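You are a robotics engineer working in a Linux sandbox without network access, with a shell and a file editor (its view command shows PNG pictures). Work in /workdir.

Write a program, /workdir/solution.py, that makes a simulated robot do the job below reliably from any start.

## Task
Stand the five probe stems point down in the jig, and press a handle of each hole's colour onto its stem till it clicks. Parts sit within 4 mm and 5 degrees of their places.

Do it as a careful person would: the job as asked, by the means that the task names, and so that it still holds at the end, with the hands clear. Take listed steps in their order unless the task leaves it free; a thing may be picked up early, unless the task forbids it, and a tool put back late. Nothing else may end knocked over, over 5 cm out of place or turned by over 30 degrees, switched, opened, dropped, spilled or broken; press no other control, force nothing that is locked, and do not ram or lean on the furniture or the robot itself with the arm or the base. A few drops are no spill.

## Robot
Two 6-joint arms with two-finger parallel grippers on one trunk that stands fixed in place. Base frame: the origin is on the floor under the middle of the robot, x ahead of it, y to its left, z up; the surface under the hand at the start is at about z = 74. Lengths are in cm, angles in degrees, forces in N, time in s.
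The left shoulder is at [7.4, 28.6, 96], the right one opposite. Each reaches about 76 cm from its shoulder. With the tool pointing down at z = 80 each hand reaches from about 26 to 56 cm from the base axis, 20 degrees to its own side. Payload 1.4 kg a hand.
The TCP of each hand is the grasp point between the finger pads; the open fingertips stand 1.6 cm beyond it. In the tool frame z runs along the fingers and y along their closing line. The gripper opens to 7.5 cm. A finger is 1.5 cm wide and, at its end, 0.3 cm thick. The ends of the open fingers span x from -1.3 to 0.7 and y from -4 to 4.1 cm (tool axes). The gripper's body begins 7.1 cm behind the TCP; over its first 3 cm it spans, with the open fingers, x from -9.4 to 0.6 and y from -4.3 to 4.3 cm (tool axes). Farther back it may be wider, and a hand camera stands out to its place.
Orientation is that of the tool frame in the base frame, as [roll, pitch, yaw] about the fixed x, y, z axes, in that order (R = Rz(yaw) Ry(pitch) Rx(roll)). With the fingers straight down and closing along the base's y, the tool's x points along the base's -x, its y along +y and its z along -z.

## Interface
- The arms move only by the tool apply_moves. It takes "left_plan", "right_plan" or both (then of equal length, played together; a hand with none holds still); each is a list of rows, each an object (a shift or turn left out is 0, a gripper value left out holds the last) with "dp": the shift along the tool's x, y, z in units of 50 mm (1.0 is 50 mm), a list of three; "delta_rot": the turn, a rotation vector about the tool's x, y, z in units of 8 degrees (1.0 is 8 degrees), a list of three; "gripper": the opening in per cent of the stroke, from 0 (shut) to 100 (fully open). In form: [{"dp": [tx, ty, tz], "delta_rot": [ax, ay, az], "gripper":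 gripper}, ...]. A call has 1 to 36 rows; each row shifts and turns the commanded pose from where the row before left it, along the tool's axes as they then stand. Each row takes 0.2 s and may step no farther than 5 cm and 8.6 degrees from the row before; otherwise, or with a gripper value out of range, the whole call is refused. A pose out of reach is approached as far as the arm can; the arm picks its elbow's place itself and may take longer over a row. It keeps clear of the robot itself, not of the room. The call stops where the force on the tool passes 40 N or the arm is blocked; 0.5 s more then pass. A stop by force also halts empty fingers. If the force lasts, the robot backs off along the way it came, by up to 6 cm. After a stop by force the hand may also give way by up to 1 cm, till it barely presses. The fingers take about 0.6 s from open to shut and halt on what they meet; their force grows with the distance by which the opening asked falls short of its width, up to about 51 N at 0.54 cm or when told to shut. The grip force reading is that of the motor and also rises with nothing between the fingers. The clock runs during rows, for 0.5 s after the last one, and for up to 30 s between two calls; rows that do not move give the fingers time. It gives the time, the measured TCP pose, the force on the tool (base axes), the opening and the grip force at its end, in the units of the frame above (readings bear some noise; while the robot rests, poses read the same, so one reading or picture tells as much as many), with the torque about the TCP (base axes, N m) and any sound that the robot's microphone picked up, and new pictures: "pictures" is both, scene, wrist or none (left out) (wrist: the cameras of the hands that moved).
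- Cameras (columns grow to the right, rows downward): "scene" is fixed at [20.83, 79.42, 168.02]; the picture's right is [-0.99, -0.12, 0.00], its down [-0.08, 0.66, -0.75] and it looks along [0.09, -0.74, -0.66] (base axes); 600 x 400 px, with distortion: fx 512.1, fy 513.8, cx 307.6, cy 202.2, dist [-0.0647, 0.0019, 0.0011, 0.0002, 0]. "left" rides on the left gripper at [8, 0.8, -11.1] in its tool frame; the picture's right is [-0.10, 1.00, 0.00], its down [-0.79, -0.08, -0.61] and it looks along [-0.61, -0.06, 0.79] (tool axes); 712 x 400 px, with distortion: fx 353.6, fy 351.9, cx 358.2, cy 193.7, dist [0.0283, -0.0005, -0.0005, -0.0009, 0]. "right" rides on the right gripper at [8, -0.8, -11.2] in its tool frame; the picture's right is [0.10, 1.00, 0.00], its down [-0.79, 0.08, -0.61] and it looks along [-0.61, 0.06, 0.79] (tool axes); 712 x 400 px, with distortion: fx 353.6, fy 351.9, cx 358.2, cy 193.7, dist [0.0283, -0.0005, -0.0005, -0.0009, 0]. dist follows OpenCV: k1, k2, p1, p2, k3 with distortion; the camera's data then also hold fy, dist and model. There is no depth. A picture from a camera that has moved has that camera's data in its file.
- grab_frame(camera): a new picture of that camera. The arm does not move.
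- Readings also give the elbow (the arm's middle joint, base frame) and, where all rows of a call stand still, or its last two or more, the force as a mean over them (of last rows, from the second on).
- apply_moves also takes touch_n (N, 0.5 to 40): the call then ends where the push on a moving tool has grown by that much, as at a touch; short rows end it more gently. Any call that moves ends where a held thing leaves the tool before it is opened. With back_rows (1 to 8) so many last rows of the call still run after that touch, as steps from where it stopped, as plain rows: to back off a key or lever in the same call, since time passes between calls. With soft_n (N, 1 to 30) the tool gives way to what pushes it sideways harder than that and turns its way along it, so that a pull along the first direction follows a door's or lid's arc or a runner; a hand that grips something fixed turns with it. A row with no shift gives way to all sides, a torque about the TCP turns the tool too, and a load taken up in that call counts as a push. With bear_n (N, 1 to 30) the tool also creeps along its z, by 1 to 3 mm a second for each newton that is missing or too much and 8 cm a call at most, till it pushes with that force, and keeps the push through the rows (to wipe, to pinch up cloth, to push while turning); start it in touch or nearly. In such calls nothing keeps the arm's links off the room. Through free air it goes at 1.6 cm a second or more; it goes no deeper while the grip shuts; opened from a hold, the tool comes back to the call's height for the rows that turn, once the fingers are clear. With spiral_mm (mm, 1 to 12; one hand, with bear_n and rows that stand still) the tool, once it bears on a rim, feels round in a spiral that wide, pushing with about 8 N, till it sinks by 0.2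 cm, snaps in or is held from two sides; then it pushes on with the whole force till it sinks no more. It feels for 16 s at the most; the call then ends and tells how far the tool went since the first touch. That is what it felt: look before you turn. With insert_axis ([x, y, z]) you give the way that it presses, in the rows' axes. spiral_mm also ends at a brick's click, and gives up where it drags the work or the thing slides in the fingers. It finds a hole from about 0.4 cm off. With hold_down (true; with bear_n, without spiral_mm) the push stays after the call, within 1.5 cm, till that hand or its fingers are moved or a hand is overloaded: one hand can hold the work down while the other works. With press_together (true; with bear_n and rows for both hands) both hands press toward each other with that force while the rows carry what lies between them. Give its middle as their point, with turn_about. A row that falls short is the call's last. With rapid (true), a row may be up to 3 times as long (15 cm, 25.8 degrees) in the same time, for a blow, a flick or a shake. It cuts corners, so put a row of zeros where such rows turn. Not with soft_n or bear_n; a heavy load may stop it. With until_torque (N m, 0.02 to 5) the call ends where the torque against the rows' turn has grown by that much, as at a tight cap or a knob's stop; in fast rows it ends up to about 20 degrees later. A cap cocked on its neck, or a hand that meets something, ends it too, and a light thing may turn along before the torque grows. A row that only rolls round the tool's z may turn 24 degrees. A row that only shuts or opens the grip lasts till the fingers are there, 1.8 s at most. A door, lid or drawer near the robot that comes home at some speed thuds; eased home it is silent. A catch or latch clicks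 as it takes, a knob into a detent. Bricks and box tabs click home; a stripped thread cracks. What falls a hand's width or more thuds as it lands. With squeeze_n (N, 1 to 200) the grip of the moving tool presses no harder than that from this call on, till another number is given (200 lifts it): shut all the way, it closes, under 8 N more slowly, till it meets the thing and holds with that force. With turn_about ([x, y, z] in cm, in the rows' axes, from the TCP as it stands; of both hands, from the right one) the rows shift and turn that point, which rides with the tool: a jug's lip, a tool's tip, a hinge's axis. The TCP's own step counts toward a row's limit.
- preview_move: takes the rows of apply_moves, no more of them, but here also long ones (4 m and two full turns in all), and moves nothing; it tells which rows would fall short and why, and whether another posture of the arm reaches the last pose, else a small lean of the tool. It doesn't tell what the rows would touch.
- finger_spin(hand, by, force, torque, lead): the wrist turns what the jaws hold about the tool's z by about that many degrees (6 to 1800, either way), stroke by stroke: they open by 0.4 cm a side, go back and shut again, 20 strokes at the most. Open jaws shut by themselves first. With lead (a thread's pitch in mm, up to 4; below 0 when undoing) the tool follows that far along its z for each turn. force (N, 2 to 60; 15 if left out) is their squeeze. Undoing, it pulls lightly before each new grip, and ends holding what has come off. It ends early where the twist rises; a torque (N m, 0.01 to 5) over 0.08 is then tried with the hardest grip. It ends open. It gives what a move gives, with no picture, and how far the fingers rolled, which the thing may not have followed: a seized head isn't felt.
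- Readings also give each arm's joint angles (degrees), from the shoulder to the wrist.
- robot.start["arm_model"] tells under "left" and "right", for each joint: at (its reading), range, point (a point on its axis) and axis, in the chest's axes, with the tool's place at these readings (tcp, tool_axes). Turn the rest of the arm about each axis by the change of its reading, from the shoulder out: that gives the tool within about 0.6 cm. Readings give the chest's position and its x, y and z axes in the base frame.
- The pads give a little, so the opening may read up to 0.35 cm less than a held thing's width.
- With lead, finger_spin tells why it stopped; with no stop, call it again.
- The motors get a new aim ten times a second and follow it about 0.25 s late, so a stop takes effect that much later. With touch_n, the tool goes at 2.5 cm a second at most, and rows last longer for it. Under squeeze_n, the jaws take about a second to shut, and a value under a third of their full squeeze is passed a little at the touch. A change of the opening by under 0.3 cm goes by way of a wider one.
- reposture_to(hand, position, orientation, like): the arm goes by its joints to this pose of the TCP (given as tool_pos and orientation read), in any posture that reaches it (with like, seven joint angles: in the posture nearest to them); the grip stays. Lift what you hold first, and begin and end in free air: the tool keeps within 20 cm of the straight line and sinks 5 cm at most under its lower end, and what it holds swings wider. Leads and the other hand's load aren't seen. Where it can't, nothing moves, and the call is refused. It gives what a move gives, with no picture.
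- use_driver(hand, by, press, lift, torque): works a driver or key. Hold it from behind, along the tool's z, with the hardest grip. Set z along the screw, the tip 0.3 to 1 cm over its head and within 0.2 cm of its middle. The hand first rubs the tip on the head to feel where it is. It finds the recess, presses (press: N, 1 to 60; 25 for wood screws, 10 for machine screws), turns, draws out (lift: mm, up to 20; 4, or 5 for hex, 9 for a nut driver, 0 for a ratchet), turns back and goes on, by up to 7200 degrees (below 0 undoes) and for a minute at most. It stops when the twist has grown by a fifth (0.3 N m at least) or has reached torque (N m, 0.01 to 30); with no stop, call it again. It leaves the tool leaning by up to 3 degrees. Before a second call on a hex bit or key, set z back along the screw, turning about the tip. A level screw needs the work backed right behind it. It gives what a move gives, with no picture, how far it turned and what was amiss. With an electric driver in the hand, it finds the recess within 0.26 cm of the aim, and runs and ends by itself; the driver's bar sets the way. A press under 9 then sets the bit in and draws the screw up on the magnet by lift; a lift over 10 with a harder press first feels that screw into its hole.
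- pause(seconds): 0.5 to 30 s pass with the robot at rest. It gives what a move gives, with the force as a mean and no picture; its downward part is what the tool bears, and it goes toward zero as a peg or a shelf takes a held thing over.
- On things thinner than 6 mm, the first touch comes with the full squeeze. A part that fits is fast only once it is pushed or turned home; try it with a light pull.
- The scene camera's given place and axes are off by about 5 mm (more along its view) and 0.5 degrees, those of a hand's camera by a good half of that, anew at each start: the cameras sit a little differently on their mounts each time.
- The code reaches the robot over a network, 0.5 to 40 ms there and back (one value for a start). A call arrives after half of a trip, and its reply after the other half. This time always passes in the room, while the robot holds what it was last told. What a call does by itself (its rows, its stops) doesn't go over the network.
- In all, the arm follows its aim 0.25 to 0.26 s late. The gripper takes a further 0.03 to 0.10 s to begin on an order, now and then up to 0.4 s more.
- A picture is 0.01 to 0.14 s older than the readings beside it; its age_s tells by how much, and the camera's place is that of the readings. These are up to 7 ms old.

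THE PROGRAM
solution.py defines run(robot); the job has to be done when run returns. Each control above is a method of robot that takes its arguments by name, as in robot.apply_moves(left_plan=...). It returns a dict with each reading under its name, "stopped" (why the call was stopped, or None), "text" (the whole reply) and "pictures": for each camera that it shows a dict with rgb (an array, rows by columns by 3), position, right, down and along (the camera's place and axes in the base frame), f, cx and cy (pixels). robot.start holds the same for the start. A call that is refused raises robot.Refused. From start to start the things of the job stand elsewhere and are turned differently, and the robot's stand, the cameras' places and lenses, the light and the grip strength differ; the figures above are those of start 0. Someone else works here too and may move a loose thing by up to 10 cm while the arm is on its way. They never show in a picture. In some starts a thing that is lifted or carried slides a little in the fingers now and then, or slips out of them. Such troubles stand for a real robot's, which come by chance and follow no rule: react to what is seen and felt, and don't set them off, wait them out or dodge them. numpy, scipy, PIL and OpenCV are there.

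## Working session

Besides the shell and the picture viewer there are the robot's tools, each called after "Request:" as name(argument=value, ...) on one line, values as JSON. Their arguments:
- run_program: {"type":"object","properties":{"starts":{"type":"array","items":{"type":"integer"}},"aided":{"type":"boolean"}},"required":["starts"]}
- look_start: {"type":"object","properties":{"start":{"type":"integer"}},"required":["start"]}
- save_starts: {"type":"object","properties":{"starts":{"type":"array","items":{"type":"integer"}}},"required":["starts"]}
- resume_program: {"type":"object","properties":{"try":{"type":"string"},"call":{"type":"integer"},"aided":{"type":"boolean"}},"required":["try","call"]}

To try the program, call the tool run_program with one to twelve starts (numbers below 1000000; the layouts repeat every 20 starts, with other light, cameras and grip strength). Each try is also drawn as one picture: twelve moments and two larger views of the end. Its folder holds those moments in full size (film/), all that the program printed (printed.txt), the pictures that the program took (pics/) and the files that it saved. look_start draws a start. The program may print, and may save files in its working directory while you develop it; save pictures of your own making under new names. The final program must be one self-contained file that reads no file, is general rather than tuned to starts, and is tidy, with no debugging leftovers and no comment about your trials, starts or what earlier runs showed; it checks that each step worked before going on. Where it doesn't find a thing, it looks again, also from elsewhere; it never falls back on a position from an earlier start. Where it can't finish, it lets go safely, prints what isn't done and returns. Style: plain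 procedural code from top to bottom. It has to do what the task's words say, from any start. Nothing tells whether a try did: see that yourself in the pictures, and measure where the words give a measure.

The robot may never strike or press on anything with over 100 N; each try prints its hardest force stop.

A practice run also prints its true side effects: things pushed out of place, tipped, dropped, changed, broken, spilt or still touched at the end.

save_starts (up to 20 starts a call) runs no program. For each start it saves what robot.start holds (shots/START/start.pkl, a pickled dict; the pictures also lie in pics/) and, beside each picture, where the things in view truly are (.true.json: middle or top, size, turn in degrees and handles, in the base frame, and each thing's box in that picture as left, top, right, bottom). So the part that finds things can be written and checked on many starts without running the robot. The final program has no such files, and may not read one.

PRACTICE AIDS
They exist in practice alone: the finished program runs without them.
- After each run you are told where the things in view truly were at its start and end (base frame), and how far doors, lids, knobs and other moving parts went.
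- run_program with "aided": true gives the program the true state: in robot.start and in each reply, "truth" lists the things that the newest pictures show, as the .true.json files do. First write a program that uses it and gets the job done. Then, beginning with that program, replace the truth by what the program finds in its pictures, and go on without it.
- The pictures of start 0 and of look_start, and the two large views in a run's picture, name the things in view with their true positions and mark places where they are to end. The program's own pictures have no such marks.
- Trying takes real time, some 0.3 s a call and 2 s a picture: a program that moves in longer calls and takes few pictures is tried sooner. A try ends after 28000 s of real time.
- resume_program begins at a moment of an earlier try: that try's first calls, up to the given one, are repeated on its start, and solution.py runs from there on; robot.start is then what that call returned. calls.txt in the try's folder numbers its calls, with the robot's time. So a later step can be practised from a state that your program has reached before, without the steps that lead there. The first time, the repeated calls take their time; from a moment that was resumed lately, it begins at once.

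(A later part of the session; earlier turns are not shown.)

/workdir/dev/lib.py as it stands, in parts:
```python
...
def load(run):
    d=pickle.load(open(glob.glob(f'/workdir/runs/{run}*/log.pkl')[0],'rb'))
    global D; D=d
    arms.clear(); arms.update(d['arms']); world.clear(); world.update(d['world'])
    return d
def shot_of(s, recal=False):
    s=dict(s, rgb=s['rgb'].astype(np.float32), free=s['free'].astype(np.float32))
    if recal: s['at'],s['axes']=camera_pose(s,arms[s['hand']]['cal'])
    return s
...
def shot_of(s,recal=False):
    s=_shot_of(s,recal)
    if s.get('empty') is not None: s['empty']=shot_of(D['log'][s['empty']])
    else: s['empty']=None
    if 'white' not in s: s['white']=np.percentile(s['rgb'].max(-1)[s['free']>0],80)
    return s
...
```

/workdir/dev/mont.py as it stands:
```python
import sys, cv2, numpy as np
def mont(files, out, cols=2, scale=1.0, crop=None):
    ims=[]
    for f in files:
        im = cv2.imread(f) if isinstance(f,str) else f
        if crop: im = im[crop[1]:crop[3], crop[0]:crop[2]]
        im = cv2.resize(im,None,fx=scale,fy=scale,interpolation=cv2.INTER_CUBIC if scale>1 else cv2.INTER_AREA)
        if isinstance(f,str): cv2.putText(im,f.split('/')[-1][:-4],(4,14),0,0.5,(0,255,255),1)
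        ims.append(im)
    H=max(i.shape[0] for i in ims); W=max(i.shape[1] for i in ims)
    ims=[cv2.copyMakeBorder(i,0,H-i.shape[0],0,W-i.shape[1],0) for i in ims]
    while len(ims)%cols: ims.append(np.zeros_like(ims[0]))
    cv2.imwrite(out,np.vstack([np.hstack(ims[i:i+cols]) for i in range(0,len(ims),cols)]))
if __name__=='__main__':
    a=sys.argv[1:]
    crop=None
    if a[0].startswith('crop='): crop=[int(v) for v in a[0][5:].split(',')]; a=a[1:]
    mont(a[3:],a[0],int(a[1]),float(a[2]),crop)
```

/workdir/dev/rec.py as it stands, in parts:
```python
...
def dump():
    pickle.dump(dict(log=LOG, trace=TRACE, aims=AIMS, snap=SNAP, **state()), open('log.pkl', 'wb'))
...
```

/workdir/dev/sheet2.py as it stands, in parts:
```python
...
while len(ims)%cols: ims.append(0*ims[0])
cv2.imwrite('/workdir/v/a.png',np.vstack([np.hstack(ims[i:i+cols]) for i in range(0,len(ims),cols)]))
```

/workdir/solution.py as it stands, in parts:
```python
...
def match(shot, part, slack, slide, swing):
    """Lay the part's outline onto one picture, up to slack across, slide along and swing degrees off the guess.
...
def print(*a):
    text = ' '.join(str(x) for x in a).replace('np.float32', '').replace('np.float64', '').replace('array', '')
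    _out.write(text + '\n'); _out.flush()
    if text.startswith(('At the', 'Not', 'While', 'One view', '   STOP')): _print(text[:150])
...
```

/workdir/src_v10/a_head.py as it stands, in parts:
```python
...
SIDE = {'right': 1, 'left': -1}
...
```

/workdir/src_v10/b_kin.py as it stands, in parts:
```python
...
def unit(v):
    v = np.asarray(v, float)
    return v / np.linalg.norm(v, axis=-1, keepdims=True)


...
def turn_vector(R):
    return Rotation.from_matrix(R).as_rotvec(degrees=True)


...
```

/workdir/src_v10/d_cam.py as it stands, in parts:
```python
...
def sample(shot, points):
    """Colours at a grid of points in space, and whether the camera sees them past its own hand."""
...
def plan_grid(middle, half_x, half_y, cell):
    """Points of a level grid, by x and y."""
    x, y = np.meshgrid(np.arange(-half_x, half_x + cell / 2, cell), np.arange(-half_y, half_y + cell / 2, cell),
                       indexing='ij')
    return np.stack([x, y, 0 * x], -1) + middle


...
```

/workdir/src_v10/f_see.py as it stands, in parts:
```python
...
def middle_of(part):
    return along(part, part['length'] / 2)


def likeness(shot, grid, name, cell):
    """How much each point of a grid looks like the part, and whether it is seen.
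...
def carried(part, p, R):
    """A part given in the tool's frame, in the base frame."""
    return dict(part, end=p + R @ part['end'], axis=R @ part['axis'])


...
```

```bash
cd /workdir && cp final_v4.py solution.py; awk '/== black/,/== yellow/' runs/042_start399917/log.txt | grep -E "measure|lifted|stem|PUSHED|shows" | cut -c1-150; cat > dev/mstat.py <<'E'
import re,glob,collections,numpy as np
R=collections.defaultdict(list)
for f in sorted(glob.glob('runs/03[23589]_*/log.txt')+glob.glob('runs/02[3457]_*/log.txt')+glob.glob('runs/042_*/log.txt')):
    name=None; last=None
    for l in open(f):
        if l.startswith('=='): name=l.split()[1]
        m=re.match(r"   measure (\d+) \[(.*?)\] \[(.*?)\] \[(?:'f([\d.]+) s([\d.]+) e([-\d.]+)')?",l)
        if m:
            d=np.linalg.norm(np.array(m[2].split(),float)); a=np.linalg.norm(np.array(m[3].split(),float))
            k='stem' if name=='stem' else 'black' if name=='black' else 'colour'
            R[k,m[1]==last].append((d,a,float(m[4] or 0),f.split('/')[1][:3]+f.split('/')[1][9:]+':'+m[1])); last=m[1]
for k in sorted(R):
    v=R[k]; A=np.array([x[:3] for x in v]); print(k,len(v),'shift',np.percentile(A[:,0],(50,90,99)).round(2),'tilt',np.percentile(A[:,1],(50,90,99)).round(1),'fit',np.percentile(A[:,2],(1,10,50)).round(2))
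    print('    big',[(round(float(x[0]),1),round(float(x[1])),x[2],x[3]) for x in v if (x[0]>0.9 or x[1]>6) and x[2]>0.3][:12])
E
python3 dev/mstat.py
```

```text
   lifted 96 [3.09 0.09 1.18] [-0.99 -0.   -0.17] [0.66 0.43] 
   measure 98 [-0.15 -0.    0.17] [ 0.05  0.   -0.32] ['f0.36 s0.41 e0.41']
   measure 98 [-0.15 -0.    0.17] [ 0.05  0.   -0.31] ['f0.36 s0.41 e0.41']
   measure 99 [ 0.06  0.   -0.08] [-0.14 -0.    0.83] ['f0.60 s0.37 e0.56']
   stem 101 [ 0.52  0.09 -0.52] ['f0.52 s1.00 e0.19', 'f0.49 s0.30 e0.27']
   PUSHED black nudge [0. 0. 0.] deep 2.43 True
   shows 104 black black f0.66 s1.00 e0.64 off -0.20
('black', False) 134 shift [0.13 0.34 0.58] tilt [0.4 2.1 5.2] fit [0.37 0.46 0.62]
    big []
('black', True) 12 shift [0.29 0.51 0.62] tilt [ 0.8 11.5 13. ] fit [0.36 0.39 0.43]
    big [(0.6, 13, 0.54, '0241:76'), (0.2, 10, 0.49, '02515:107'), (0.4, 8, 0.57, '02517:100'), (0.3, 12, 0.46, '02734:101'), (0.4, 9, 0.41, '03357:98')]
('colour', False) 380 shift [0.14 0.47 0.73] tilt [0.3 1.5 3.7] fit [0.45 0.56 0.73]
    big [(0.9, 7, 0.77, '02734:77')]
('colour', True) 4 shift [0.12 0.27 0.3 ] tilt [0.7 2.8 3.4] fit [0.01 0.14 0.45]
    big []
('stem', False) 585 shift [0.13 0.38 0.63] tilt [0.1 0.7 2. ] fit [0.38 0.5  0.63]
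    big [(1.1, 2, 0.55, '02518:84')]
('stem', True) 23 shift [0.18 0.57 1.92] tilt [0.1 1.  1.3] fit [0.35 0.36 0.41]
    big [(2.2, 0, 0.48, '02511:58')]
```

```bash
cd /workdir/dev && cat > crop2.py <<'E'
from lib import *
import sys
ims=[]
for a in sys.argv[1:]:
    run,i=a.split(':'); d=load(run); s=shot_of(d['log'][int(i)])
    p=[carried(s['holds'][h],*s['tool'][h]) for h in SIDE if s['holds'][h]][0]
    mid=middle_of(p); across=unit(np.cross(p['axis'],mid-s['at']))
    grid=mid+plan_grid(np.zeros(3),6,3.6,0.045)[...,:2]@np.array([-p['axis'],across])
    v,seen=sample(s,grid); L,_=likeness(s,grid,'black',0.04); e,kn=sample(s['empty'],grid)
    g=lambda v:(255*(v/255)**0.55)[...,::-1].astype(np.uint8)
    b=np.dstack([L[0]*255*seen+~seen*100,L[0]*255*seen,L[0]*255*seen]).astype(np.uint8)
    im=np.vstack([g(v),g(e*(0.3+0.7*kn[...,None])),b]).copy(); cv2.putText(im,a[:3]+a[9:]+' %d'%s['white'],(2,14),0,0.45,(0,255,255),1); ims.append(im)
cv2.imwrite('/workdir/v/a.png',np.hstack(ims))
E
python3 crop2.py 042_start399917:98 042_start399917:99 024_start1:76 025_start15:107 025_start17:100 027_start34:101 033_start57:98 032_start46:97
```

```text
(no output)
```

View /workdir/v/a.png

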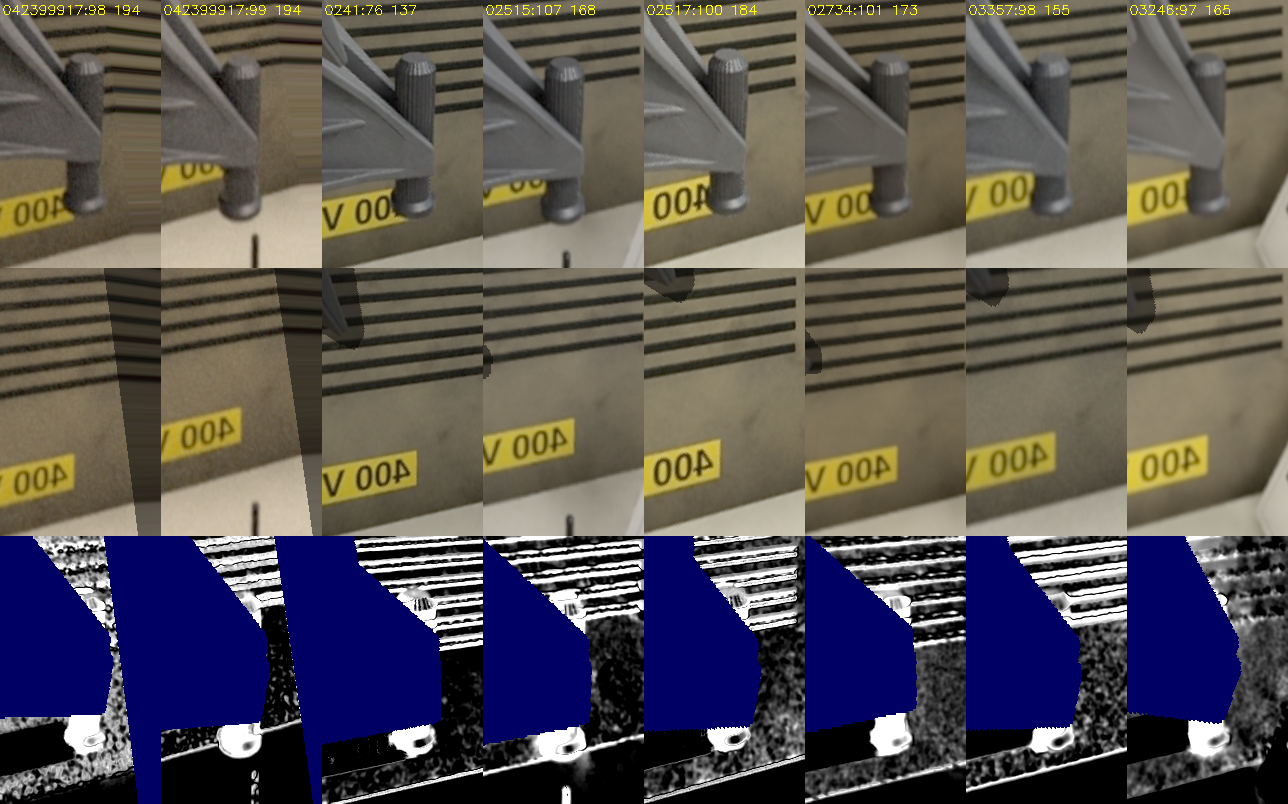

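```bash
cd /workdir/dev && cat > mkset2.py <<'E'
from lib import *
import re,os
S=[]
for f in sorted(glob.glob('/workdir/runs/0[234]*/log.pkl')):
    run=f.split('/')[3]
    if int(run[:3]) not in (24,25,27,32,33,35,39,42) or not os.path.exists(f.replace('.pkl','.txt')): continue
    d=pickle.load(open(f,'rb')); log=d['log']; name=None; k=0
    for l in open(f.replace('.pkl','.txt')):
        if l.startswith('=='): name=l.split()[1]
        m=re.match(r'   measure (\d+) ',l)
        if m:
            i=int(m[1]); k+=1
            if S and S[-1]['id']==i and S[-1]['run']==run: continue
            if name!='black' and k%5: continue
            s=dict(log[i]); s['empty']=dict(log[s['empty']],empty=None)
            S.append(dict(run=run,name=name,shot=s,id=i))
pickle.dump(S,open('/tmp/set2.pkl','wb'))
A=[]
for e in S:
    s,m=e['shot'],e['shot']['empty']
    g=lambda s:np.log(s['rgb'].astype(np.float32)+12)
    ok=(s['free']>0)&(m['free']>0)
    a,b=[cv2.cvtColor(x['rgb'],cv2.COLOR_RGB2GRAY).astype(np.float32)[:200] for x in (s,m)]
    (dx,dy),_=cv2.phaseCorrelate(np.log(a+12),np.log(b+12),cv2.createHanningWindow(a.shape[::-1],cv2.CV_32F))
    A.append([np.linalg.norm(s['at']-m['at']),np.linalg.norm(s['read_at']-m['read_at']),np.linalg.norm(turn_vector(s['axes'].T@m['axes'])),np.hypot(dx,dy),*abs(np.median((g(s)-g(m))[ok],axis=0))])
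print(len(S),'at, read_at, turn, pixel shift, gain rgb'); print(np.percentile(A,(10,50,90,100),axis=0))
E
python3 mkset2.py; grep -hE "^   stem [0-9]+ " ../runs/03[2359]_*/log.txt ../runs/02[457]_*/log.txt | awk '{n=gsub(/f[01]\./,""); c[n]++} END{for(k in c) print k" matches:",c[k]}'
```

```text
271 at, read_at, turn, pixel shift, gain rgb
[[0.03 0.03 0.   0.62 0.01 0.01 0.01]
 [0.1  0.06 0.07 1.27 0.04 0.04 0.04]
 [0.25 0.18 0.21 4.47 0.1  0.1  0.1 ]
 [0.44 0.63 0.5  9.92 0.2  0.2  0.2 ]]
1 matches: 4
2 matches: 222
```

```bash
cd /workdir && md5sum solution.py final_v4.py && ls src dev && wc -l src/* solution.py
```

```text
66b36ed8b9315e60e4063af70aed7423  solution.py
66b36ed8b9315e60e4063af70aed7423  final_v4.py
dev:
ba.py
ba2.py
chroma.py
crop.py
crop2.py
crowd.py
down.py
e1.py
e10.py
e11.py
e2.py
e3.py
e4.py
e5.py
e6.py
e7.py
e8.py
e9.py
evalflip.py
fit.py
flipstat.py
full.py
high.py
inject.py
kin.py
lay.pkl
lib.py
lib0.py
low.py
mkset.py
mkset2.py
mont.py
mstat.py
p.sh
rec.py
rings.py
sfm.py
sh.py
sheet.py
sheet2.py
spur.py
stems.py
t1.py
t10.py
t11.py
t12.py
t13.py
t14.py
t15.py
t16.py
t17.py
t18.py
t19.py
t2.py
t20.py
t21.py
t22.py
t23.py
t24.py
t25.py
t3.py
t4.py
t5.py
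t6.py
t7.py
t8.py
t9.py
ta.py
tr.py
wrongway.py
x.py
x_resync.py
zm.py

src:
a_head.py
b_kin.py
c_move.py
d_cam.py
e_cal.py
f_see.py
g_pick.py
h_fit.py
    56 src/a_head.py
   153 src/b_kin.py
   161 src/c_move.py
   145 src/d_cam.py
   148 src/e_cal.py
   185 src/f_see.py
   332 src/g_pick.py
   273 src/h_fit.py
  1435 solution.py
  2888 total
```

```bash
cd /workdir && cat src/h_fit.py
```

```text
# ---------------------------------------------------------------- fitting a held part to its seat

def held_part(hand):
    return carried(arms[hand]['holds'], *tool_pose(hand))


def placed_part(name, hole):
    """A part in its final place at a hole."""
    depth = HOLE_DEPTH if name == 'stem' else HOLE_DEPTH + BORE_DEPTH - STEM_LENGTH
    return new_part(name, hole['at'] - depth * UP, UP)


def move_end(hand, end, toward, step=0.35, load=None):
    """Bring the held part's end to a place, with the part upright."""
    return glide(hand, *holding_pose(arms[hand]['holds'], end, UP, toward), step, load)


def shows(shot, hole, name):
    """How far above its final place a picture shows this part at a hole; None if it does not show it."""
    part = placed_part(name, hole)
    hide_probes(shot, hole)
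    if name == 'stem':
        hide(shot, np.vstack([hole['at'] + CIRCLE, hole['at'] - 5 * UP + CIRCLE]))
    m = match(shot, part, 0.8, 2.2, 3)
    proud = (m['part']['end'] - part['end'])[2]
    print('   shows', len(LOG) - 1, name, hole['colour'], brief(m), 'off %.2f' % proud)  #D
    return proud if m['fit'] > 0.3 and m['share'] > 0.3 and (name != 'stem' or abs(proud) < 1.3) else None


def inspect(hole, name):
    """Look at a hole from up to three sides till the part shows there; returns what shows() tells."""
    part = placed_part(name, hole)
    points = along(part, np.linspace(4.5 * (name == 'stem'), part['length'], 10))
    near = 'left' if hole['at'][1] > 0 else 'right'
    for hand, sight in ((near, 0), (OTHER[near], -30 * SIDE[near]), (near, 55 * SIDE[near])):
        travel(OTHER[hand], TUCKED)
        set_gap(hand, WIDE_GAP)
        travel(hand, watching_postures(hand, hole, points, sight, [TUCKED])[0][0])
        proud = shows(anchor(look(hand)), hole, name)
        if proud is not None:
            return proud
    return None


def measure(hand, hole, empty):
    """See with the other hand's camera how the part lies in the fingers; returns how far that was off, or None."""
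    arm, pose, guess = arms[hand], tool_pose(hand), held_part(hand)
    shot = hide_probes(anchor(look(OTHER[hand], empty)), hole)
    best, least = None, 0.3
    for reach in ((1.3, 1.3, 6), (2.2, 3.0, 24)):
        part, matches = locate([shot], guess, reach, (0.8, 0.02, 0.8), (8, 0.1, 8), pose[1])
        print('   measure', len(LOG) - 1, in_tool(part, *pose)['end'] - arm['holds']['end'], np.degrees(in_tool(part, *pose)['axis'] - arm['holds']['axis']), [brief(m) for m in matches])  #D
        if matches and matches[0]['fit'] > least and matches[0]['end_fit'] > 0.04:
            best, least = part, matches[0]['fit'] + 0.15
        if least > 0.6:
            break
    if best is None:
        return None
    arm['holds'] = in_tool(best, *pose)
    return max(np.linalg.norm(best['end'] - guess['end']), 5 * np.linalg.norm(best['axis'] - guess['axis']))


def find_mouth(hand, hole, empty):
    """Where the held part has to go in: the hole, or the top of its stem as both cameras see it."""
    if not hole['filled']:
        return hole['at']
    shots = [dict(anchor(look(OTHER[hand], empty)), empty=None), look(hand)]
    for shot in shots:
        hide(hide_probes(shot, hole), np.vstack([along(held_part(hand), s) + CIRCLE for s in (0, HANDLE_LENGTH)]))
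    stem, _ = locate(shots, placed_part('stem', hole), (0.6, 0.7, 2), (0.12, 0.12, 0.8), (0.8, 0.8, 0.8))
    print('   stem', len(LOG) - 1, along(stem, STEM_LENGTH) - seat_of(hole)[0], [brief(m) for m in _])  #D
    return along(stem, STEM_LENGTH)


def line_up(hand, hole, toward, empty):
    """Bring the held part close over its seat, till two looks at it agree; returns the seat's mouth, or None."""
    mouth = seat_of(hole)[0]
    for looks, heights in enumerate(((3.8, 3.1), (2.4, 1.8, 1.3), (2.4, 1.8, 1.3), (2.4, 1.8, 1.3))):
        for height in heights:
            move_end(hand, mouth + height * UP, toward)
        change = measure(hand, hole, empty)
        if change is None:
            break
        if looks and change < 0.35:
            return find_mouth(hand, hole, empty)
    return None


def push_in(hand, mouth, toward, depth, most):
    """Lower the held part into its seat; once it is in, push with up to most newtons. Returns how deep it got."""
    arm = arms[hand]
    world['snapped'] = False
    force, stuck, touched, deep = 0, False, False, (mouth - held_part(hand)['end'])[2]
    for _ in range(50):
        p, R = fk(hand, np.array([arm['aim'], arm['q']]))
        spare = min(9 - np.linalg.norm(p[0] - p[1]), (18 - np.linalg.norm(turn_vector(R[0].T @ R[1]))) / 2)
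        more = max(min(1.0 + force / 6, (most if deep > 0.8 else 2.0) - force, spare), 0) * stuck
        load = lead_for(hand, -more * UP, arm['holds']['end']) if touched else None
        reply = move_end(hand, mouth - (deep + 0.6 * (not stuck)) * UP, toward, load=load)
        gone = (mouth - held_part(hand)['end'])[2] - deep
        deep, force = deep + gone, force + more
        print('      push', world['n'], 'deep %.2f force %.1f' % (deep, force), 'off', (held_part(hand)['end'] - mouth)[:2], 'tilt', np.degrees(held_part(hand)['axis'])[:2], 'lead', arm['aim'] - arm['q'], 'F', arm['force'])  #D
        if world['snapped'] or deep >= depth or reply['stopped'] or (stuck and more < 0.1 and gone < 0.05):
            break
        if stuck:
            force = max(force - 1.5 * max(gone - 0.1, 0), 0)
        stuck = gone < 0.25 and deep > -0.9
        touched = touched or stuck
    relax(hand)
    return deep


def let_go(hand, name):
    """Open the fingers at the seat and draw the hand back."""
    arms[hand]['holds'] = None
    set_gap(hand, 2.2 if name == 'stem' else OPEN_GAP - 0.2)
    withdraw(hand, 5, 2.5 if name == 'stem' else 0.5)


def mount(hand, hole):
    """Carry the held part over its seat, line it up under the other hand's camera, push it home and see that it stands."""
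    arm, eye = arms[hand], OTHER[hand]
    name = arm['holds']['name']
    mouth, depth = seat_of(hole)
    heights = np.arange(0, 24, 1.5) if name == 'stem' else np.r_[-9:10:1.5, -1, 0.5, 1, 2]
    nudges = [(0, 0), (0.45, 0), (-0.45, 0), (0, 0), (0, 0.35), (0, -0.35), (0.85, 0), (-0.85, 0)]
    if hole['filled']:
        nudges = [(0, 0), (0, 0), (0, 0.3), (0, -0.3), (0.3, 0), (-0.3, 0), (0, 0), (0.5, 0), (-0.5, 0)]
    used = []
    while nudges and len(used) < 4:
        cost, angle = choose_heading(hand, arm['holds'], hole)
        if not np.isfinite(cost):
            break
        toward = heading(angle)
        p, R = holding_pose(arm['holds'], mouth, UP, toward)
        postures = motor_angles(hand, p + np.outer((2, 4.5, -depth), UP), R)
        waiting = motor_angles(hand, p + 4.5 * UP - np.outer((8, 7, 6, 5), R[:, 2]), R)
        waiting = waiting[np.argmax(np.minimum(joint_margin(waiting), 8))]
        travel(eye, TUCKED)
        travel(hand, waiting)
        set_gap(eye, WIDE_GAP)
        views, sights = watching_postures(eye, hole, mouth + np.outer(heights, UP), angle - 90 * SIDE[hand],
                                          [*postures, waiting])
        pick = np.argmin([sum(abs(sight - old) < 15 for old in used) for sight in sights])
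        used.append(sights[pick])
        travel(eye, views[pick])
        send(eye, [], 5)
        empty = anchor(look(eye))
        hide(empty, np.vstack([along(held_part(hand), s) + 1.8 * CIRCLE for s in (-1, arm['holds']['length'] + 1)]))
        travel(hand, postures[1])
        for _ in range(4):
            seen = line_up(hand, hole, toward, empty)
            if seen is not None:
                aim = seen + np.dot(nudges.pop(0), heading(used[-1] + np.array([0, 90])))
                deep = push_in(hand, aim, toward, depth + 1.2 * hole['filled'], 14 if hole['filled'] else 3)
                print('   PUSHED', name, 'nudge', aim - seen, 'deep %.2f' % deep, world['snapped'])  #D
                if name != 'stem': look(eye, empty), look(hand)  #D
                if world['snapped'] or (0.9 < deep < depth + 1.2 if hole['filled'] else deep > 2):
                    hole.update(filled=True, capped=name != 'stem', clicked=name != 'stem' and world['snapped'])
                    let_go(hand, name)
                    return shows(anchor(look(eye, empty)), hole, name) is not None
            move_end(hand, held_part(hand)['end'] * [1, 1, 0] + (mouth[2] + 4.5) * UP, toward, 0.7)
            if seen is None or not nudges:
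                break
    raise Stuck('the %s does not find its seat' % title(name))


def press_again(hole, proud, lean):
    """Take hold of a handle that seems to sit on its stem but has not clicked, and push it home."""
    axis = -mix(heading(0.0), UP, lean)
    held = new_part(hole['colour'], 0.4 * UP - 3.3 * axis, axis)
    (cost, angle), hand = min((choose_heading(hand, held, hole), hand) for hand in SIDE)
    if not np.isfinite(cost):
        raise Stuck('no hand reaches the %s on its stem' % title(hole['colour']))
    toward = heading(angle)
    part = placed_part(hole['colour'], hole)
    part['end'] = along(part, max(proud, 0))
    p, R = holding_pose(held, part['end'], UP, toward)
    travel(OTHER[hand], TUCKED)
    set_gap(hand, OPEN_GAP + 0.4)
    travel(hand, motor_angles(hand, p - 5 * toward, R))
    glide(hand, p - 3.5 * toward, R)
    part, _ = locate([hide_probes(look(hand), hole)], part,
                     (0.8, 0.8, 3), (0.3, 0.6, 0.1), (0.5, 0.5, 0.5), frame(UP, toward))
    p, R = holding_pose(held, part['end'], UP, toward)
    for back in (2, 1, 0):
        glide(hand, p - back * toward, R)
    set_gap(hand, 0)
    hole['capped'] = arms[hand]['gap'] > HANDLE_RADIUS
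    try:
        if hole['capped']:
            arms[hand]['holds'] = held
            push_in(hand, held_part(hand)['end'] + (BORE_DEPTH - max(proud, 0)) * UP, toward, BORE_DEPTH + 1.5, 14)
            hole['clicked'] = world['snapped']
        print('   AGAIN', hand, world['snapped'])  #D
    finally:
        let_go(hand, hole['colour'])


# ---------------------------------------------------------------- the job

def make_safe():
    """Back the hands off the work, put down what they hold and tuck the arms in."""
    for hand, arm in sorted(arms.items(), key=lambda item: item[1]['holds'] is not None):
        for attempt in range(3):
            try:
                if attempt or clearance(hand, arm['q']) < 1.5 or (arm['gap'] < 2 and not arm['holds']):
                    relax(hand)
                    if not arm['holds']:
                        set_gap(hand, OPEN_GAP - 0.4)
                    withdraw(hand, *((0, 5) if arm['holds'] else (5, 1)))
                if arm['holds']:
                    lay_back(hand)
                travel(hand, TUCKED)
                break
            except Stuck as trouble:
                print('While clearing the %s arm: %s.' % (hand, trouble))


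def fit_part(name, hole, sure):
    """Fetch a part and fit it at a hole; where it is not sure what stands there, look first."""
    state = 'filled' if name == 'stem' else 'capped'
    world['failed'] = []
    for attempt in range(5):
        try:
            print('==', name, hole['colour'], 'n', world['n'], 't', world['t'])  #D
            if not sure:
                hole[state] = True
                proud = inspect(hole, name)
                hole[state] = proud is not None or hole['clicked']
            if not hole[state]:
                sure = True
                hand = fetch(name, hole)
                if hand is None:
                    return
                sure = False
                sure = mount(hand, hole)
            elif name != 'stem' and not hole['clicked']:
                press_again(hole, proud, (20, 30, 10)[attempt % 3])
                sure = not hole['capped']
            else:
                return
            if sure and (name == 'stem' or hole['clicked']):
                return
            sure = sure and not hole[state]
        except Stuck as trouble:
            print('At the %s hole: %s.' % (hole['colour'], trouble))
            make_safe()


def run(robot):
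    try:
        begin(robot)
    except Stuck as trouble:
        print('Nothing is done: %s.' % trouble)
        return
    for first_round in (True, False):
        for hole in world['holes']:
            if not hole['capped']:
                fit_part('stem', hole, first_round)
        for hole in nearest_first():
            if hole['filled'] and not hole['clicked']:
                fit_part(hole['colour'], hole, first_round)
        make_safe()
        if all(hole['clicked'] for hole in world['holes']):
            print('All five probes stand in the jig, and each handle has clicked.')
            return
    for hole in world['holes']:
        if not hole['clicked']:
            lack = 'a click of its handle' if hole['capped'] else 'its handle' if hole['filled'] else 'its stem and handle'
            print('Not done: the %s hole lacks %s.' % (hole['colour'], lack))
```

```bash
cd /workdir && cat src/a_head.py src/d_cam.py src/f_see.py
```

```text
"""Stand five probe stems in the jig and press the matching handle onto each.

Lengths are in cm, angles in degrees. The arms first calibrate themselves on the jig's rings;
every part is then placed by comparing it with its seat in the hand cameras' pictures.
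"""
from itertools import product

import cv2
import numpy as np
from scipy.spatial.transform import Rotation

UP = np.array([0.0, 0.0, 1.0])
CIRCLE = np.array([[np.cos(a), np.sin(a), 0] for a in np.radians(np.arange(0, 360, 45))])
SIDE = {'right': 1, 'left': -1}
OTHER = {'right': 'left', 'left': 'right'}
COLOURS = ('red', 'yellow', 'green', 'blue', 'black')

# The arm: link lengths, joint ranges, play in the gears and the tucked-in posture.
SHOULDER, UPPER_ARM, FOREARM, ELBOW_BEND, WRIST, HAND, CRANK = 2.0, 26.4, 25.23, 13.75, 7.4, 16.62, 4.42
JOINT_RANGE = np.array([[-148, -30, 30, -88, 2, -118], [173, 118, 172, 88, 178, 118]], float)
PLAY = np.array([0.13, 0.05, 0.0, 0.06, 0.08, 0.06])
STIFFNESS = np.radians([80, 80, 80, 10, 10, 10])
FRICTION = np.array([0.3, 0.75, 0.5, 0.7, 0.35, 0.4])
TUCKED = np.array([-4.0, -17.0, 115.0, 82.0, 90.0, 0.0])

# What is calibrated for each arm: six joint offsets, the sag of four joints, the camera's mount.
CAL_USUAL = np.array([0] * 6 + [0.6, 0.4, 0.8, 2.0] + [0] * 6, float)
CAL_SPREAD = np.array([1.5, 1, 1, 2, 2, 2.5] + [0.3, 0.3, 0.4, 0.6] + [0.3] * 6)

# The parts.
TABLE_Z, JIG_Z, HOLE_PITCH, HOLE_DEPTH, RING_RADII = 74.0, 79.4, 4.8, 4.45, (0.72, 1.28)
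STEM_LENGTH, STEM_RADIUS, TANG_LENGTH, STEM_REST_Z = 19.9, 0.2, 2.1, 76.6
HANDLE_LENGTH, HANDLE_RADIUS, HANDLE_REST_Z, BORE_DEPTH = 6.6, 0.9, 75.7, 2.45
STEM_OUTLINE = np.array([[0, 1.5, STEM_LENGTH], [0.04, STEM_RADIUS, STEM_RADIUS]])
HANDLE_OUTLINE = np.array([[0, 0.15, 0.6, 0.9, 2.0, 3.8, 6.0, HANDLE_LENGTH], [0.85, 0.98, 0.98, 0.77, 0.78, 0.9, 0.9, 0.6]])

# The fingers' opening to grasp and to look; the cost of a grip that only turns a part round;
# the step from a place of the table to the one that the fingers hide from the camera.
OPEN_GAP, WIDE_GAP, DETOUR, BEYOND = 3.0, 7.5, 150, np.array([9.0, 0.0])

# Boxes that the arms keep out of, around the jig's middle: (back, right, front, left, top).
KEEP_OUT = np.array([[-30, -45, 60, 80, 77], [-2.1, -12.3, 2.1, 12.3, JIG_Z], [-5.3, 23.7, 4, 70, 83],
                     [7, -45, 60, 80, 82], [11, -45, 60, 80, 92], [15, -45, 60, 80, 102], [-20, -99, 60, -42.5, 126]])
BODY = np.array([-40, -99, 15, 99, 85])

arms = {}
world = {}


class Stuck(Exception):
    """A step could not be done."""


class OutOfReach(Exception):
    """No hand can take a part as it lies."""


# ---------------------------------------------------------------- cameras

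def camera_pose(shot, cal):
    """The true place and axes of a hand camera for one calibration or a stack of them."""
    hand, q = shot['hand'], shot['q']
    p0, R0 = fk(hand, q)
    p, R = fk(hand, q + shot['play'] + joint_error(hand, q, cal))
    offset = R0.T @ (shot['read_at'] - p0) + cal[..., 10:13]
    return p + (R @ offset[..., None])[..., 0], R @ turn(cal[..., 13:16]) @ R0.T @ shot['read_axes']


def look(hand, empty=None):
    """A picture from a hand's camera, with the camera's true pose and a mask of what the hands leave free.

    empty is an earlier picture from the same place, taken before the other hand brought its part.
    """
    picture = world['robot'].grab_frame(camera=hand)['pictures'][hand]
    arm = arms[hand]
    shot = {'hand': hand, 'q': arm['q'], 'play': arm['play'], 'gap': arm['gap'], 'rgb': picture['rgb'].astype(np.float32),
            'focal': np.array([picture['f'], picture['fy']]), 'centre': np.array([picture['cx'], picture['cy']]),
            'dist': np.array(picture['dist'], float), 'read_at': np.array(picture['position'], float),
            'read_axes': np.column_stack([picture['right'], picture['down'], picture['along']])}
    shot['at'], shot['axes'] = camera_pose(shot, arm['cal'])
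    shot['free'] = np.ones(shot['rgb'].shape[:2], np.float32)
    shot['free'][-30:] = 0
    hide_hand(shot, hand)
    p, R = tool_pose(hand)
    arm['view'] = dict(shot, free=shot['free'].copy(), mount=(R.T @ (shot['at'] - p), R.T @ shot['axes']))
    shot['white'] = empty['white'] if empty else np.percentile(shot['rgb'].max(-1)[shot['free'] > 0], 80)
    shot['empty'] = empty
    hide_hand(shot, OTHER[hand])
    return shot


def hide(shot, corners):
    """Mask what a convex body covers in a picture."""
    if ((corners - shot['at']) @ shot['axes'][:, 2]).min() > 1:
        hull = cv2.convexHull(project(shot, corners).round().astype(np.int32))
        cv2.fillConvexPoly(shot['free'], hull, 0)
        cv2.polylines(shot['free'], [hull], True, 0, 6)


def hide_probes(shot, spare=None):
    """Mask the probes that stand in the jig."""
    for at, top, radius in probes(spare):
        hide(shot, np.vstack([at + 0.3 * CIRCLE, np.r_[at[:2], top] + 0.5 * CIRCLE]))
        hide(shot, np.vstack([np.r_[at[:2], z] + radius * CIRCLE for z in (top - HANDLE_LENGTH, top)]))
    return shot


def hide_hand(shot, hand):
    """Mask the two fingers and the gripper's body."""
    p, R = tool_pose(hand)
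    finger = np.array([(0.8, 0, 1.7), (0.8, 0.4, 1.7), (-1.3, 0, 1.7), (-1.3, 0.4, 1.7), (0.9, 2.9, -6.5), (0.9, 0, -7.1),
                       (-9.4, 0, -7.1), (0.9, 2.9, -7.5)]) + [0, arms[hand]['gap'] / 2, 0]
    body = np.array([(x, y, z) for x in (0.9, -9.4) for y in (-5.2, 5.2) for z in (-6.7, -7.5)])
    for corners in (finger, finger * [1, -1, 1], body):
        hide(shot, p + corners @ R.T)


def project(shot, points, pose=None):
    at, axes = pose or (shot['at'], shot['axes'])
    c = (points - at) @ axes
    x, y = (np.clip(c[..., k] / np.maximum(c[..., 2], 0.1), -2, 2) for k in (0, 1))
    k1, k2, p1, p2, k3 = shot['dist']
    r2 = x * x + y * y
    radial = 1 + r2 * (k1 + r2 * (k2 + r2 * k3))
    bent = [x * radial + 2 * p1 * x * y + p2 * (r2 + 2 * x * x), y * radial + 2 * p2 * x * y + p1 * (r2 + 2 * y * y)]
    return np.stack(bent, -1) * shot['focal'] + shot['centre']


def sample(shot, points):
    """Colours at a grid of points in space, and whether the camera sees them past its own hand."""
    uv = project(shot, points).astype(np.float32)
    flat = uv.reshape(-1, uv.shape[-2], 2)
    colours = cv2.remap(shot['rgb'], flat, None, cv2.INTER_LINEAR, borderMode=cv2.BORDER_REPLICATE)
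    seen = cv2.remap(shot['free'], flat, None, cv2.INTER_NEAREST)
    return colours.reshape(points.shape), seen.reshape(points.shape[:-1]) > 0


def plan_grid(middle, half_x, half_y, cell):
    """Points of a level grid, by x and y."""
    x, y = np.meshgrid(np.arange(-half_x, half_x + cell / 2, cell), np.arange(-half_y, half_y + cell / 2, cell),
                       indexing='ij')
    return np.stack([x, y, 0 * x], -1) + middle


def peaks(score, least, apart):
    """Indices of the local maxima of a map, best first."""
    found = np.argwhere((score >= cv2.dilate(score, np.ones((apart, apart), np.uint8))) & (score > least))
    return found[np.argsort(-score[tuple(found.T)])]


def vertex(before, top, after):
    """Offset of a parabola's top from the middle one of three samples."""
    return np.clip((after - before) / (2 * np.maximum(2 * top - before - after, 1e-6)), -1, 1)


def viewing_poses(hand, target, headings, dips, distances, rolls=(0,), aside=20, other_q=None):
    """Reachable, free postures in which the camera sees the target `aside` degrees off the fingers' direction."""
    choice = np.stack(np.meshgrid(headings, dips, distances, rolls, indexing='ij'), -1).reshape(-1, 4).astype(float)
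    sight = mix(heading(choice[:, 0]), -UP, choice[:, 1])
    below = mix(heading(choice[:, 0]), -UP, choice[:, 1] + 90)
    below = mix(below, np.cross(sight, below), choice[:, 3])
    R = frame(mix(sight, below, np.float64(aside)), below)
    q = motor_angles(hand, target - choice[:, 2:3] * sight - R @ [8, 0, -11.1], R)
    good = joint_margin(q) > 5
    good[good] = clearance(hand, q[good], other_q) > 2.5
    return q[good], choice[good]


def watching_postures(hand, hole, points, sight, partners):
    """Postures from which the camera sees these points over a hole, best first, with their headings.

    sight is the heading to look along; partners are the postures that the other arm goes through.
    """
    found = [viewing_poses(hand, points.mean(0), sight + np.arange(-40, 41, 10), (22, 30, 38, 46), (20, 24, 28, 33),
                           np.arange(-105, 106, 15), aside, partners[0]) for aside in (16, 22, 36)]
    q, choice = (np.vstack(column) for column in zip(*found))
    for partner in partners:
        free = clearance(hand, q, partner) > 2
        q, choice = q[free], choice[free]
    if not len(q):
        raise Stuck('the %s hand cannot watch the work' % hand)
    view = arms[hand]['view']
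    p, R = fk(hand, link_angles(hand, q))
    at = (p + R @ view['mount'][0])[:, None]
    uv = project(view, points, (at, R @ view['mount'][1])).astype(np.float32)
    seen = cv2.remap(cv2.erode(view['free'], np.ones((25, 25)), borderValue=0), uv, None, cv2.INTER_NEAREST)
    centres, radii = balls(OTHER[hand], partners[0], True)
    blocks = [np.c_[centres, radii - 0.5][radii > 1.5]]
    for foot, top, radius in probes(hole):
        blocks += [np.r_[foot[:2], z, 0.6 + (radius if z > top - HANDLE_LENGTH else 0.2)]
                   for z in np.arange(top, JIG_Z, -1.2)]
    blocks = np.vstack(blocks)
    rays = (points - at)[:, :, None]
    share = np.clip(np.sum((blocks[:, :3] - at[:, None]) * rays, -1) / np.sum(rays ** 2, -1), 0, 1)
    nearest = share[..., None] * rays + at[:, None]
    seen *= (np.linalg.norm(nearest - blocks[:, :3], axis=-1) > blocks[:, 3]).all(-1)
    cost = (40 * (1 - seen.mean(1)) + abs(choice[:, 0] - sight) / 5 + abs(choice[:, 1] - 38) / 3 + choice[:, 2] / 2
            + abs(q - arms[hand]['q']).max(1) / 30 + np.maximum(15 - joint_margin(q), 0) / 2)
    ranking = np.argsort(cost)
    print('   watch', hand, len(q), 'sight', sight, choice[ranking[0]], 'seen %.2f' % seen.mean(1)[ranking[0]], q[ranking[0]])  #D
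    return q[ranking], choice[ranking, 0]
# ---------------------------------------------------------------- seeing the parts

def new_part(name, end, axis):
    """A stem, or the handle of a colour: its point or bore, and its axis from there to the other end."""
    outline = STEM_OUTLINE if name == 'stem' else HANDLE_OUTLINE
    return {'name': name, 'end': np.array(end, float), 'axis': unit(axis), 'outline': outline,
            'length': outline[0, -1], 'radius': outline[1].max()}


def along(part, distance):
    return part['end'] + np.asarray(distance, float)[..., None] * part['axis']


def middle_of(part):
    return along(part, part['length'] / 2)


def likeness(shot, grid, name, cell):
    """How much each point of a grid looks like the part, and whether it is seen.

    A stem stands out thinly and has a dark tang, a handle has its colour; what the empty scene shows too does not count.
    """
    view, seen = sample(shot, grid)
    log = np.log(view + 12)
    red, green, blue = np.moveaxis(log, -1, 0)
    if name == 'stem':
        off = log - (cv2.medianBlur((log * 45).astype(np.uint8), int(0.7 / cell) * 2 + 1) + 0.5) / 45
        layers = [np.linalg.norm(off, axis=-1) / 0.5, -off.max(-1) / 0.9]
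    else:
        layers = [{'red': (red - np.maximum(green, blue) - 0.5) / 0.5,
                   'yellow': np.minimum((green - blue - 0.55) / 0.5, (green - red + 0.55) / 0.2),
                   'green': (green - np.maximum(red, blue) - 0.05) / 0.4,
                   'blue': np.minimum((blue - red - 0.1) / 0.7, (blue - green + 0.05) / 0.2),
                   'black': np.minimum((0.62 - view.max(-1) / shot['white']) / 0.3,
                                       (0.9 - np.ptp(log, axis=-1)) / 0.5)}[name]]
    if shot['empty']:
        before, known = sample(shot['empty'], grid)
        change = np.linalg.norm(cv2.GaussianBlur(log - np.log(before + 12), (0, 0), 1), axis=-1)
        layers = [np.minimum(layer, (change - 0.08) / 0.25 + 2 * ~known) for layer in layers]
    return np.clip(layers, 0, 1), seen


def slopes(layers, blur):
    smooth = [cv2.GaussianBlur(layer.astype(np.float32), (0, 0), blur) for layer in layers]
    return np.stack([slope for layer in smooth for slope in np.gradient(layer)], -1)


def match(shot, part, slack, slide, swing):
    """Lay the part's outline onto one picture, up to slack across, slide along and swing degrees off the guess.

    Returns the part as it seems to lie, the direction across it, the stretch of it that shows and how well it fits.
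    """
    cell, half = 0.04, part['length'] / 2
    middle = middle_of(part)
    across = unit(np.cross(part['axis'], middle - shot['at']))
    plane = np.array([part['axis'], across])
    inner = np.ceil(np.array([half + 4 * part['radius'], part['radius'] + 0.3]) / cell).astype(int)
    search = np.ceil(np.array([slide, slack]) / cell).astype(int) + 1
    outer = inner + search + [10, int((half + 1) * np.radians(swing) / cell) + 20]
    grid = middle + plan_grid(np.zeros(3), *(outer * cell), cell)[..., :2] @ plane
    layers, seen = likeness(shot, grid, part['name'], cell)
    seen = cv2.erode(seen.astype(np.float32), np.ones((5, 5)))
    found = slopes(layers, 1.2) * seen[..., None]

    s, t = np.arange(-inner[0], inner[0] + 1) * cell + half, np.arange(-inner[1], inner[1] + 1) * cell
    discs = np.linspace(0, part['length'], int(part['length'] / cell))
    rays = along(part, discs) - shot['at']
    slant = np.linalg.norm(np.cross(rays, part['axis']), axis=1) / np.maximum(abs(rays @ part['axis']), 0.3)
    off_disc = np.maximum(abs(s[:, None] - discs) - cell, 0) * slant
    widths = np.sqrt(np.maximum(np.interp(discs, *part['outline']) ** 2 - off_disc ** 2, 0))
    pieces = [widths.max(1)] + [widths[:, discs > STEM_LENGTH - TANG_LENGTH].max(1) for _ in range(part['name'] == 'stem')]
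    model = slopes([np.clip((w[:, None] - abs(t)) / cell + 0.5, 0, 1) * (w[:, None] > 0) for w in pieces], 1.6)
    model[..., 2:] *= 2

    def turned(image, angle):
        M = cv2.getRotationMatrix2D((float(outer[1]), float(outer[0])), -angle, 1)
        M[:, 2] -= (outer - inner - search)[::-1]
        return cv2.warpAffine(image, M, tuple(int(n) for n in 2 * (inner + search)[::-1] + 1))

    step = np.degrees(0.07 / half)
    angles = step * np.arange(-int(swing / step) - 1, int(swing / step) + 2)
    energy = (model ** 2).sum(-1)
    score = np.array([cv2.matchTemplate(turned(found, angle), model, cv2.TM_CCORR)
                      - 0.3 * cv2.matchTemplate(turned(seen, angle), energy, cv2.TM_CCORR) for angle in angles])
    a, i, j = np.array(np.unravel_index(np.argmax(score[1:-1, 1:-1, 1:-1]), np.array(score.shape) - 2)) + 1
    angle = angles[a] + step * vertex(*score[a - 1:a + 2, i, j])
    shift = cell * (np.array([i + vertex(*score[a, i - 1:i + 2, j]), j + vertex(*score[a, i, j - 1:j + 2])]) - search)
    plane = np.array([mix(*plane, angle), mix(*plane, angle + 90)])
    visible = turned(seen, angles[a])[i:i + len(s), j:j + len(t)]
    power = (model ** 2 * visible[..., None]).sum(1)
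    stretch = s[power[:, 1] > 0.3 * np.median((model[..., 1] ** 2).sum(1))]
    agree = (turned(found, angles[a])[i:i + len(s), j:j + len(t)] * model).sum(1)
    ends = np.average(np.clip(s, 0, part['length']), weights=power[:, ::2].sum(1) + 1e-9)
    return {'part': new_part(part['name'], middle + (shift - [half, 0]) @ plane, plane[0]), 'across': plane[1],
            'stretch': (stretch[0], stretch[-1]) if len(stretch) else (0, 0), 'ends': ends,
            'end_share': power[:, ::2].sum() / (model[..., ::2] ** 2).sum(), 'share': power.sum() / energy.sum(),
            'end_fit': agree[:, -2].sum() / (power[:, -2].sum() + 0.1 * (model[..., -2] ** 2).sum()),
            'fit': (score[a, i, j] + 0.3 * power.sum()) / (power.sum() + 0.05 * energy.sum())}


def flipped(part):
    return new_part(part['name'], along(part, part['length']), -part['axis'])


def at_height(part, eye, z):
    """The level part at the height z that looks the same from the point eye."""
    rays = along(part, [0, part['length']]) - eye
    ends = eye + rays * (z - eye[2]) / rays[:, 2:]
    return new_part(part['name'], ends.mean(0) - part['length'] / 2 * unit(ends[1] - ends[0]), ends[1] - ends[0])


def spot(shot, name, z):
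    """Parts of one kind that lie at about the height z, from one picture; the best fit comes first."""
    cell = 0.1
    grid = plan_grid(np.r_[shot['at'][:2], z], 36, 36, cell)
    layers, seen = likeness(shot, grid, name, cell)
    seen &= (np.linalg.norm(grid - shot['at'], axis=-1) < 1.6 * (shot['at'][2] - z)) & (grid[..., 0] < world['jig'][0] + 10)
    like = (layers[0] * seen).astype(np.float32)
    guesses = []
    if name == 'stem':
        lines = cv2.HoughLinesP((like > 0.6).astype(np.uint8), 1, np.pi / 360, 100, minLineLength=130, maxLineGap=20)
        for j0, i0, j1, i1 in [] if lines is None else lines.reshape(-1, 4):
            guesses.append(((grid[i0, j0] + grid[i1, j1]) / 2, unit(grid[i1, j1] - grid[i0, j0])))
    else:
        window, axes = plan_grid(np.zeros(3), 4.4, 4.4, cell), heading(np.arange(0.0, 180, 10))
        scores = []
        for axis in axes:
            out = np.maximum(abs(window @ axis) - HANDLE_LENGTH / 2, abs(window @ np.cross(UP, axis)) - HANDLE_RADIUS)
            inside, around = out < -0.1, (out > 0.25) & (out < 0.8)
            scores.append(cv2.filter2D(like, -1, (inside / inside.sum() - around / around.sum()).astype(np.float32)))
        guesses = [(grid[i, j], axes[np.argmax(np.array(scores)[:, i, j])])
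                   for i, j in peaks(np.max(scores, axis=0), 0.5, 31)[:4]]
    found, tried = [], []
    for middle, axis in guesses:
        if not any(np.linalg.norm(np.cross(middle - at, way)) < 0.7 and abs(axis @ way) > 0.99 for at, way in tried):
            tried.append((middle, axis))
            guess = new_part(name, middle, axis)
            guess['end'] = along(guess, -guess['length'] / 2)
            reach = (0.4, 4.5, 2.5) if name == 'stem' else (0.5, 0.8, 9)
            best = max((match(shot, part, *reach) for part in (guess, flipped(guess))), key=lambda m: m['fit'] * m['share'])
            found.append(dict(best, part=at_height(best['part'], shot['at'], z)))
    return sorted(found, key=lambda m: -m['fit'] * m['share'])


def locate(shots, part, reach, shift, tilt, axes=np.eye(3)):
    """The part's place from several pictures, and the matches that were used.

    reach is how far to search; shift and tilt tell how far the guess may be off along the given axes.
    """
    guess, length = part, part['length']
    for limits in (reach, (0.2, 0.3, np.degrees(0.25 / length))):
        matches = [(shot, match(shot, part, *limits)) for shot in shots]
        matches = [(shot, m) for shot, m in matches if m['fit'] > 0.2 and m['share'] > 0.12]
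        rows = [np.r_[way, way] / 2 / spread for way, spread in zip(axes.T, shift)]
        rows += [np.r_[-way, way] / (length * np.radians(spread)) for way, spread in zip(axes.T, tilt)]
        rows.append(np.r_[-part['axis'], part['axis']] / 0.01)
        aims = [0] * 6 + [length * (1 - part['axis'] @ guess['axis']) / 0.01]
        for shot, m in matches:
            lengthwise = unit(np.cross(m['across'], along(m['part'], m['ends']) - shot['at']))
            for s, way in ((m['stretch'][0], m['across'] / 0.04), (m['stretch'][1], m['across'] / 0.04),
                           (m['ends'], lengthwise * np.sqrt(m['end_share']) / 0.1)):
                rows.append(np.r_[(1 - s / length) * way, s / length * way])
                aims.append(way @ (along(m['part'], s) - along(guess, s)))
        ends = along(guess, [0, length]) + np.linalg.lstsq(np.array(rows), np.array(aims), rcond=None)[0].reshape(2, 3)
        part = new_part(part['name'], ends[0], ends[1] - ends[0])
    return part, [m for _, m in matches]


def carried(part, p, R):
    """A part given in the tool's frame, in the base frame."""
    return dict(part, end=p + R @ part['end'], axis=R @ part['axis'])


def in_tool(part, p, R):
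    return dict(part, end=R.T @ (part['end'] - p), axis=R.T @ part['axis'])


def anchor(shot):
    """Shift a picture's camera so that the rings in it lie where the jig's holes are."""
    places = {hole['colour']: hole['at'] for hole in world['holes']}
    off = [at - places[name] for name, at in find_rings(shot, world['jig'], 5, 14)
           if np.linalg.norm(at - places[name]) < 0.7]
    shot['shift'] = np.median(off, axis=0) if off else shot['empty']['shift'] if shot['empty'] else 0
    shot['at'] = shot['at'] - shot['shift']
    return shot
```

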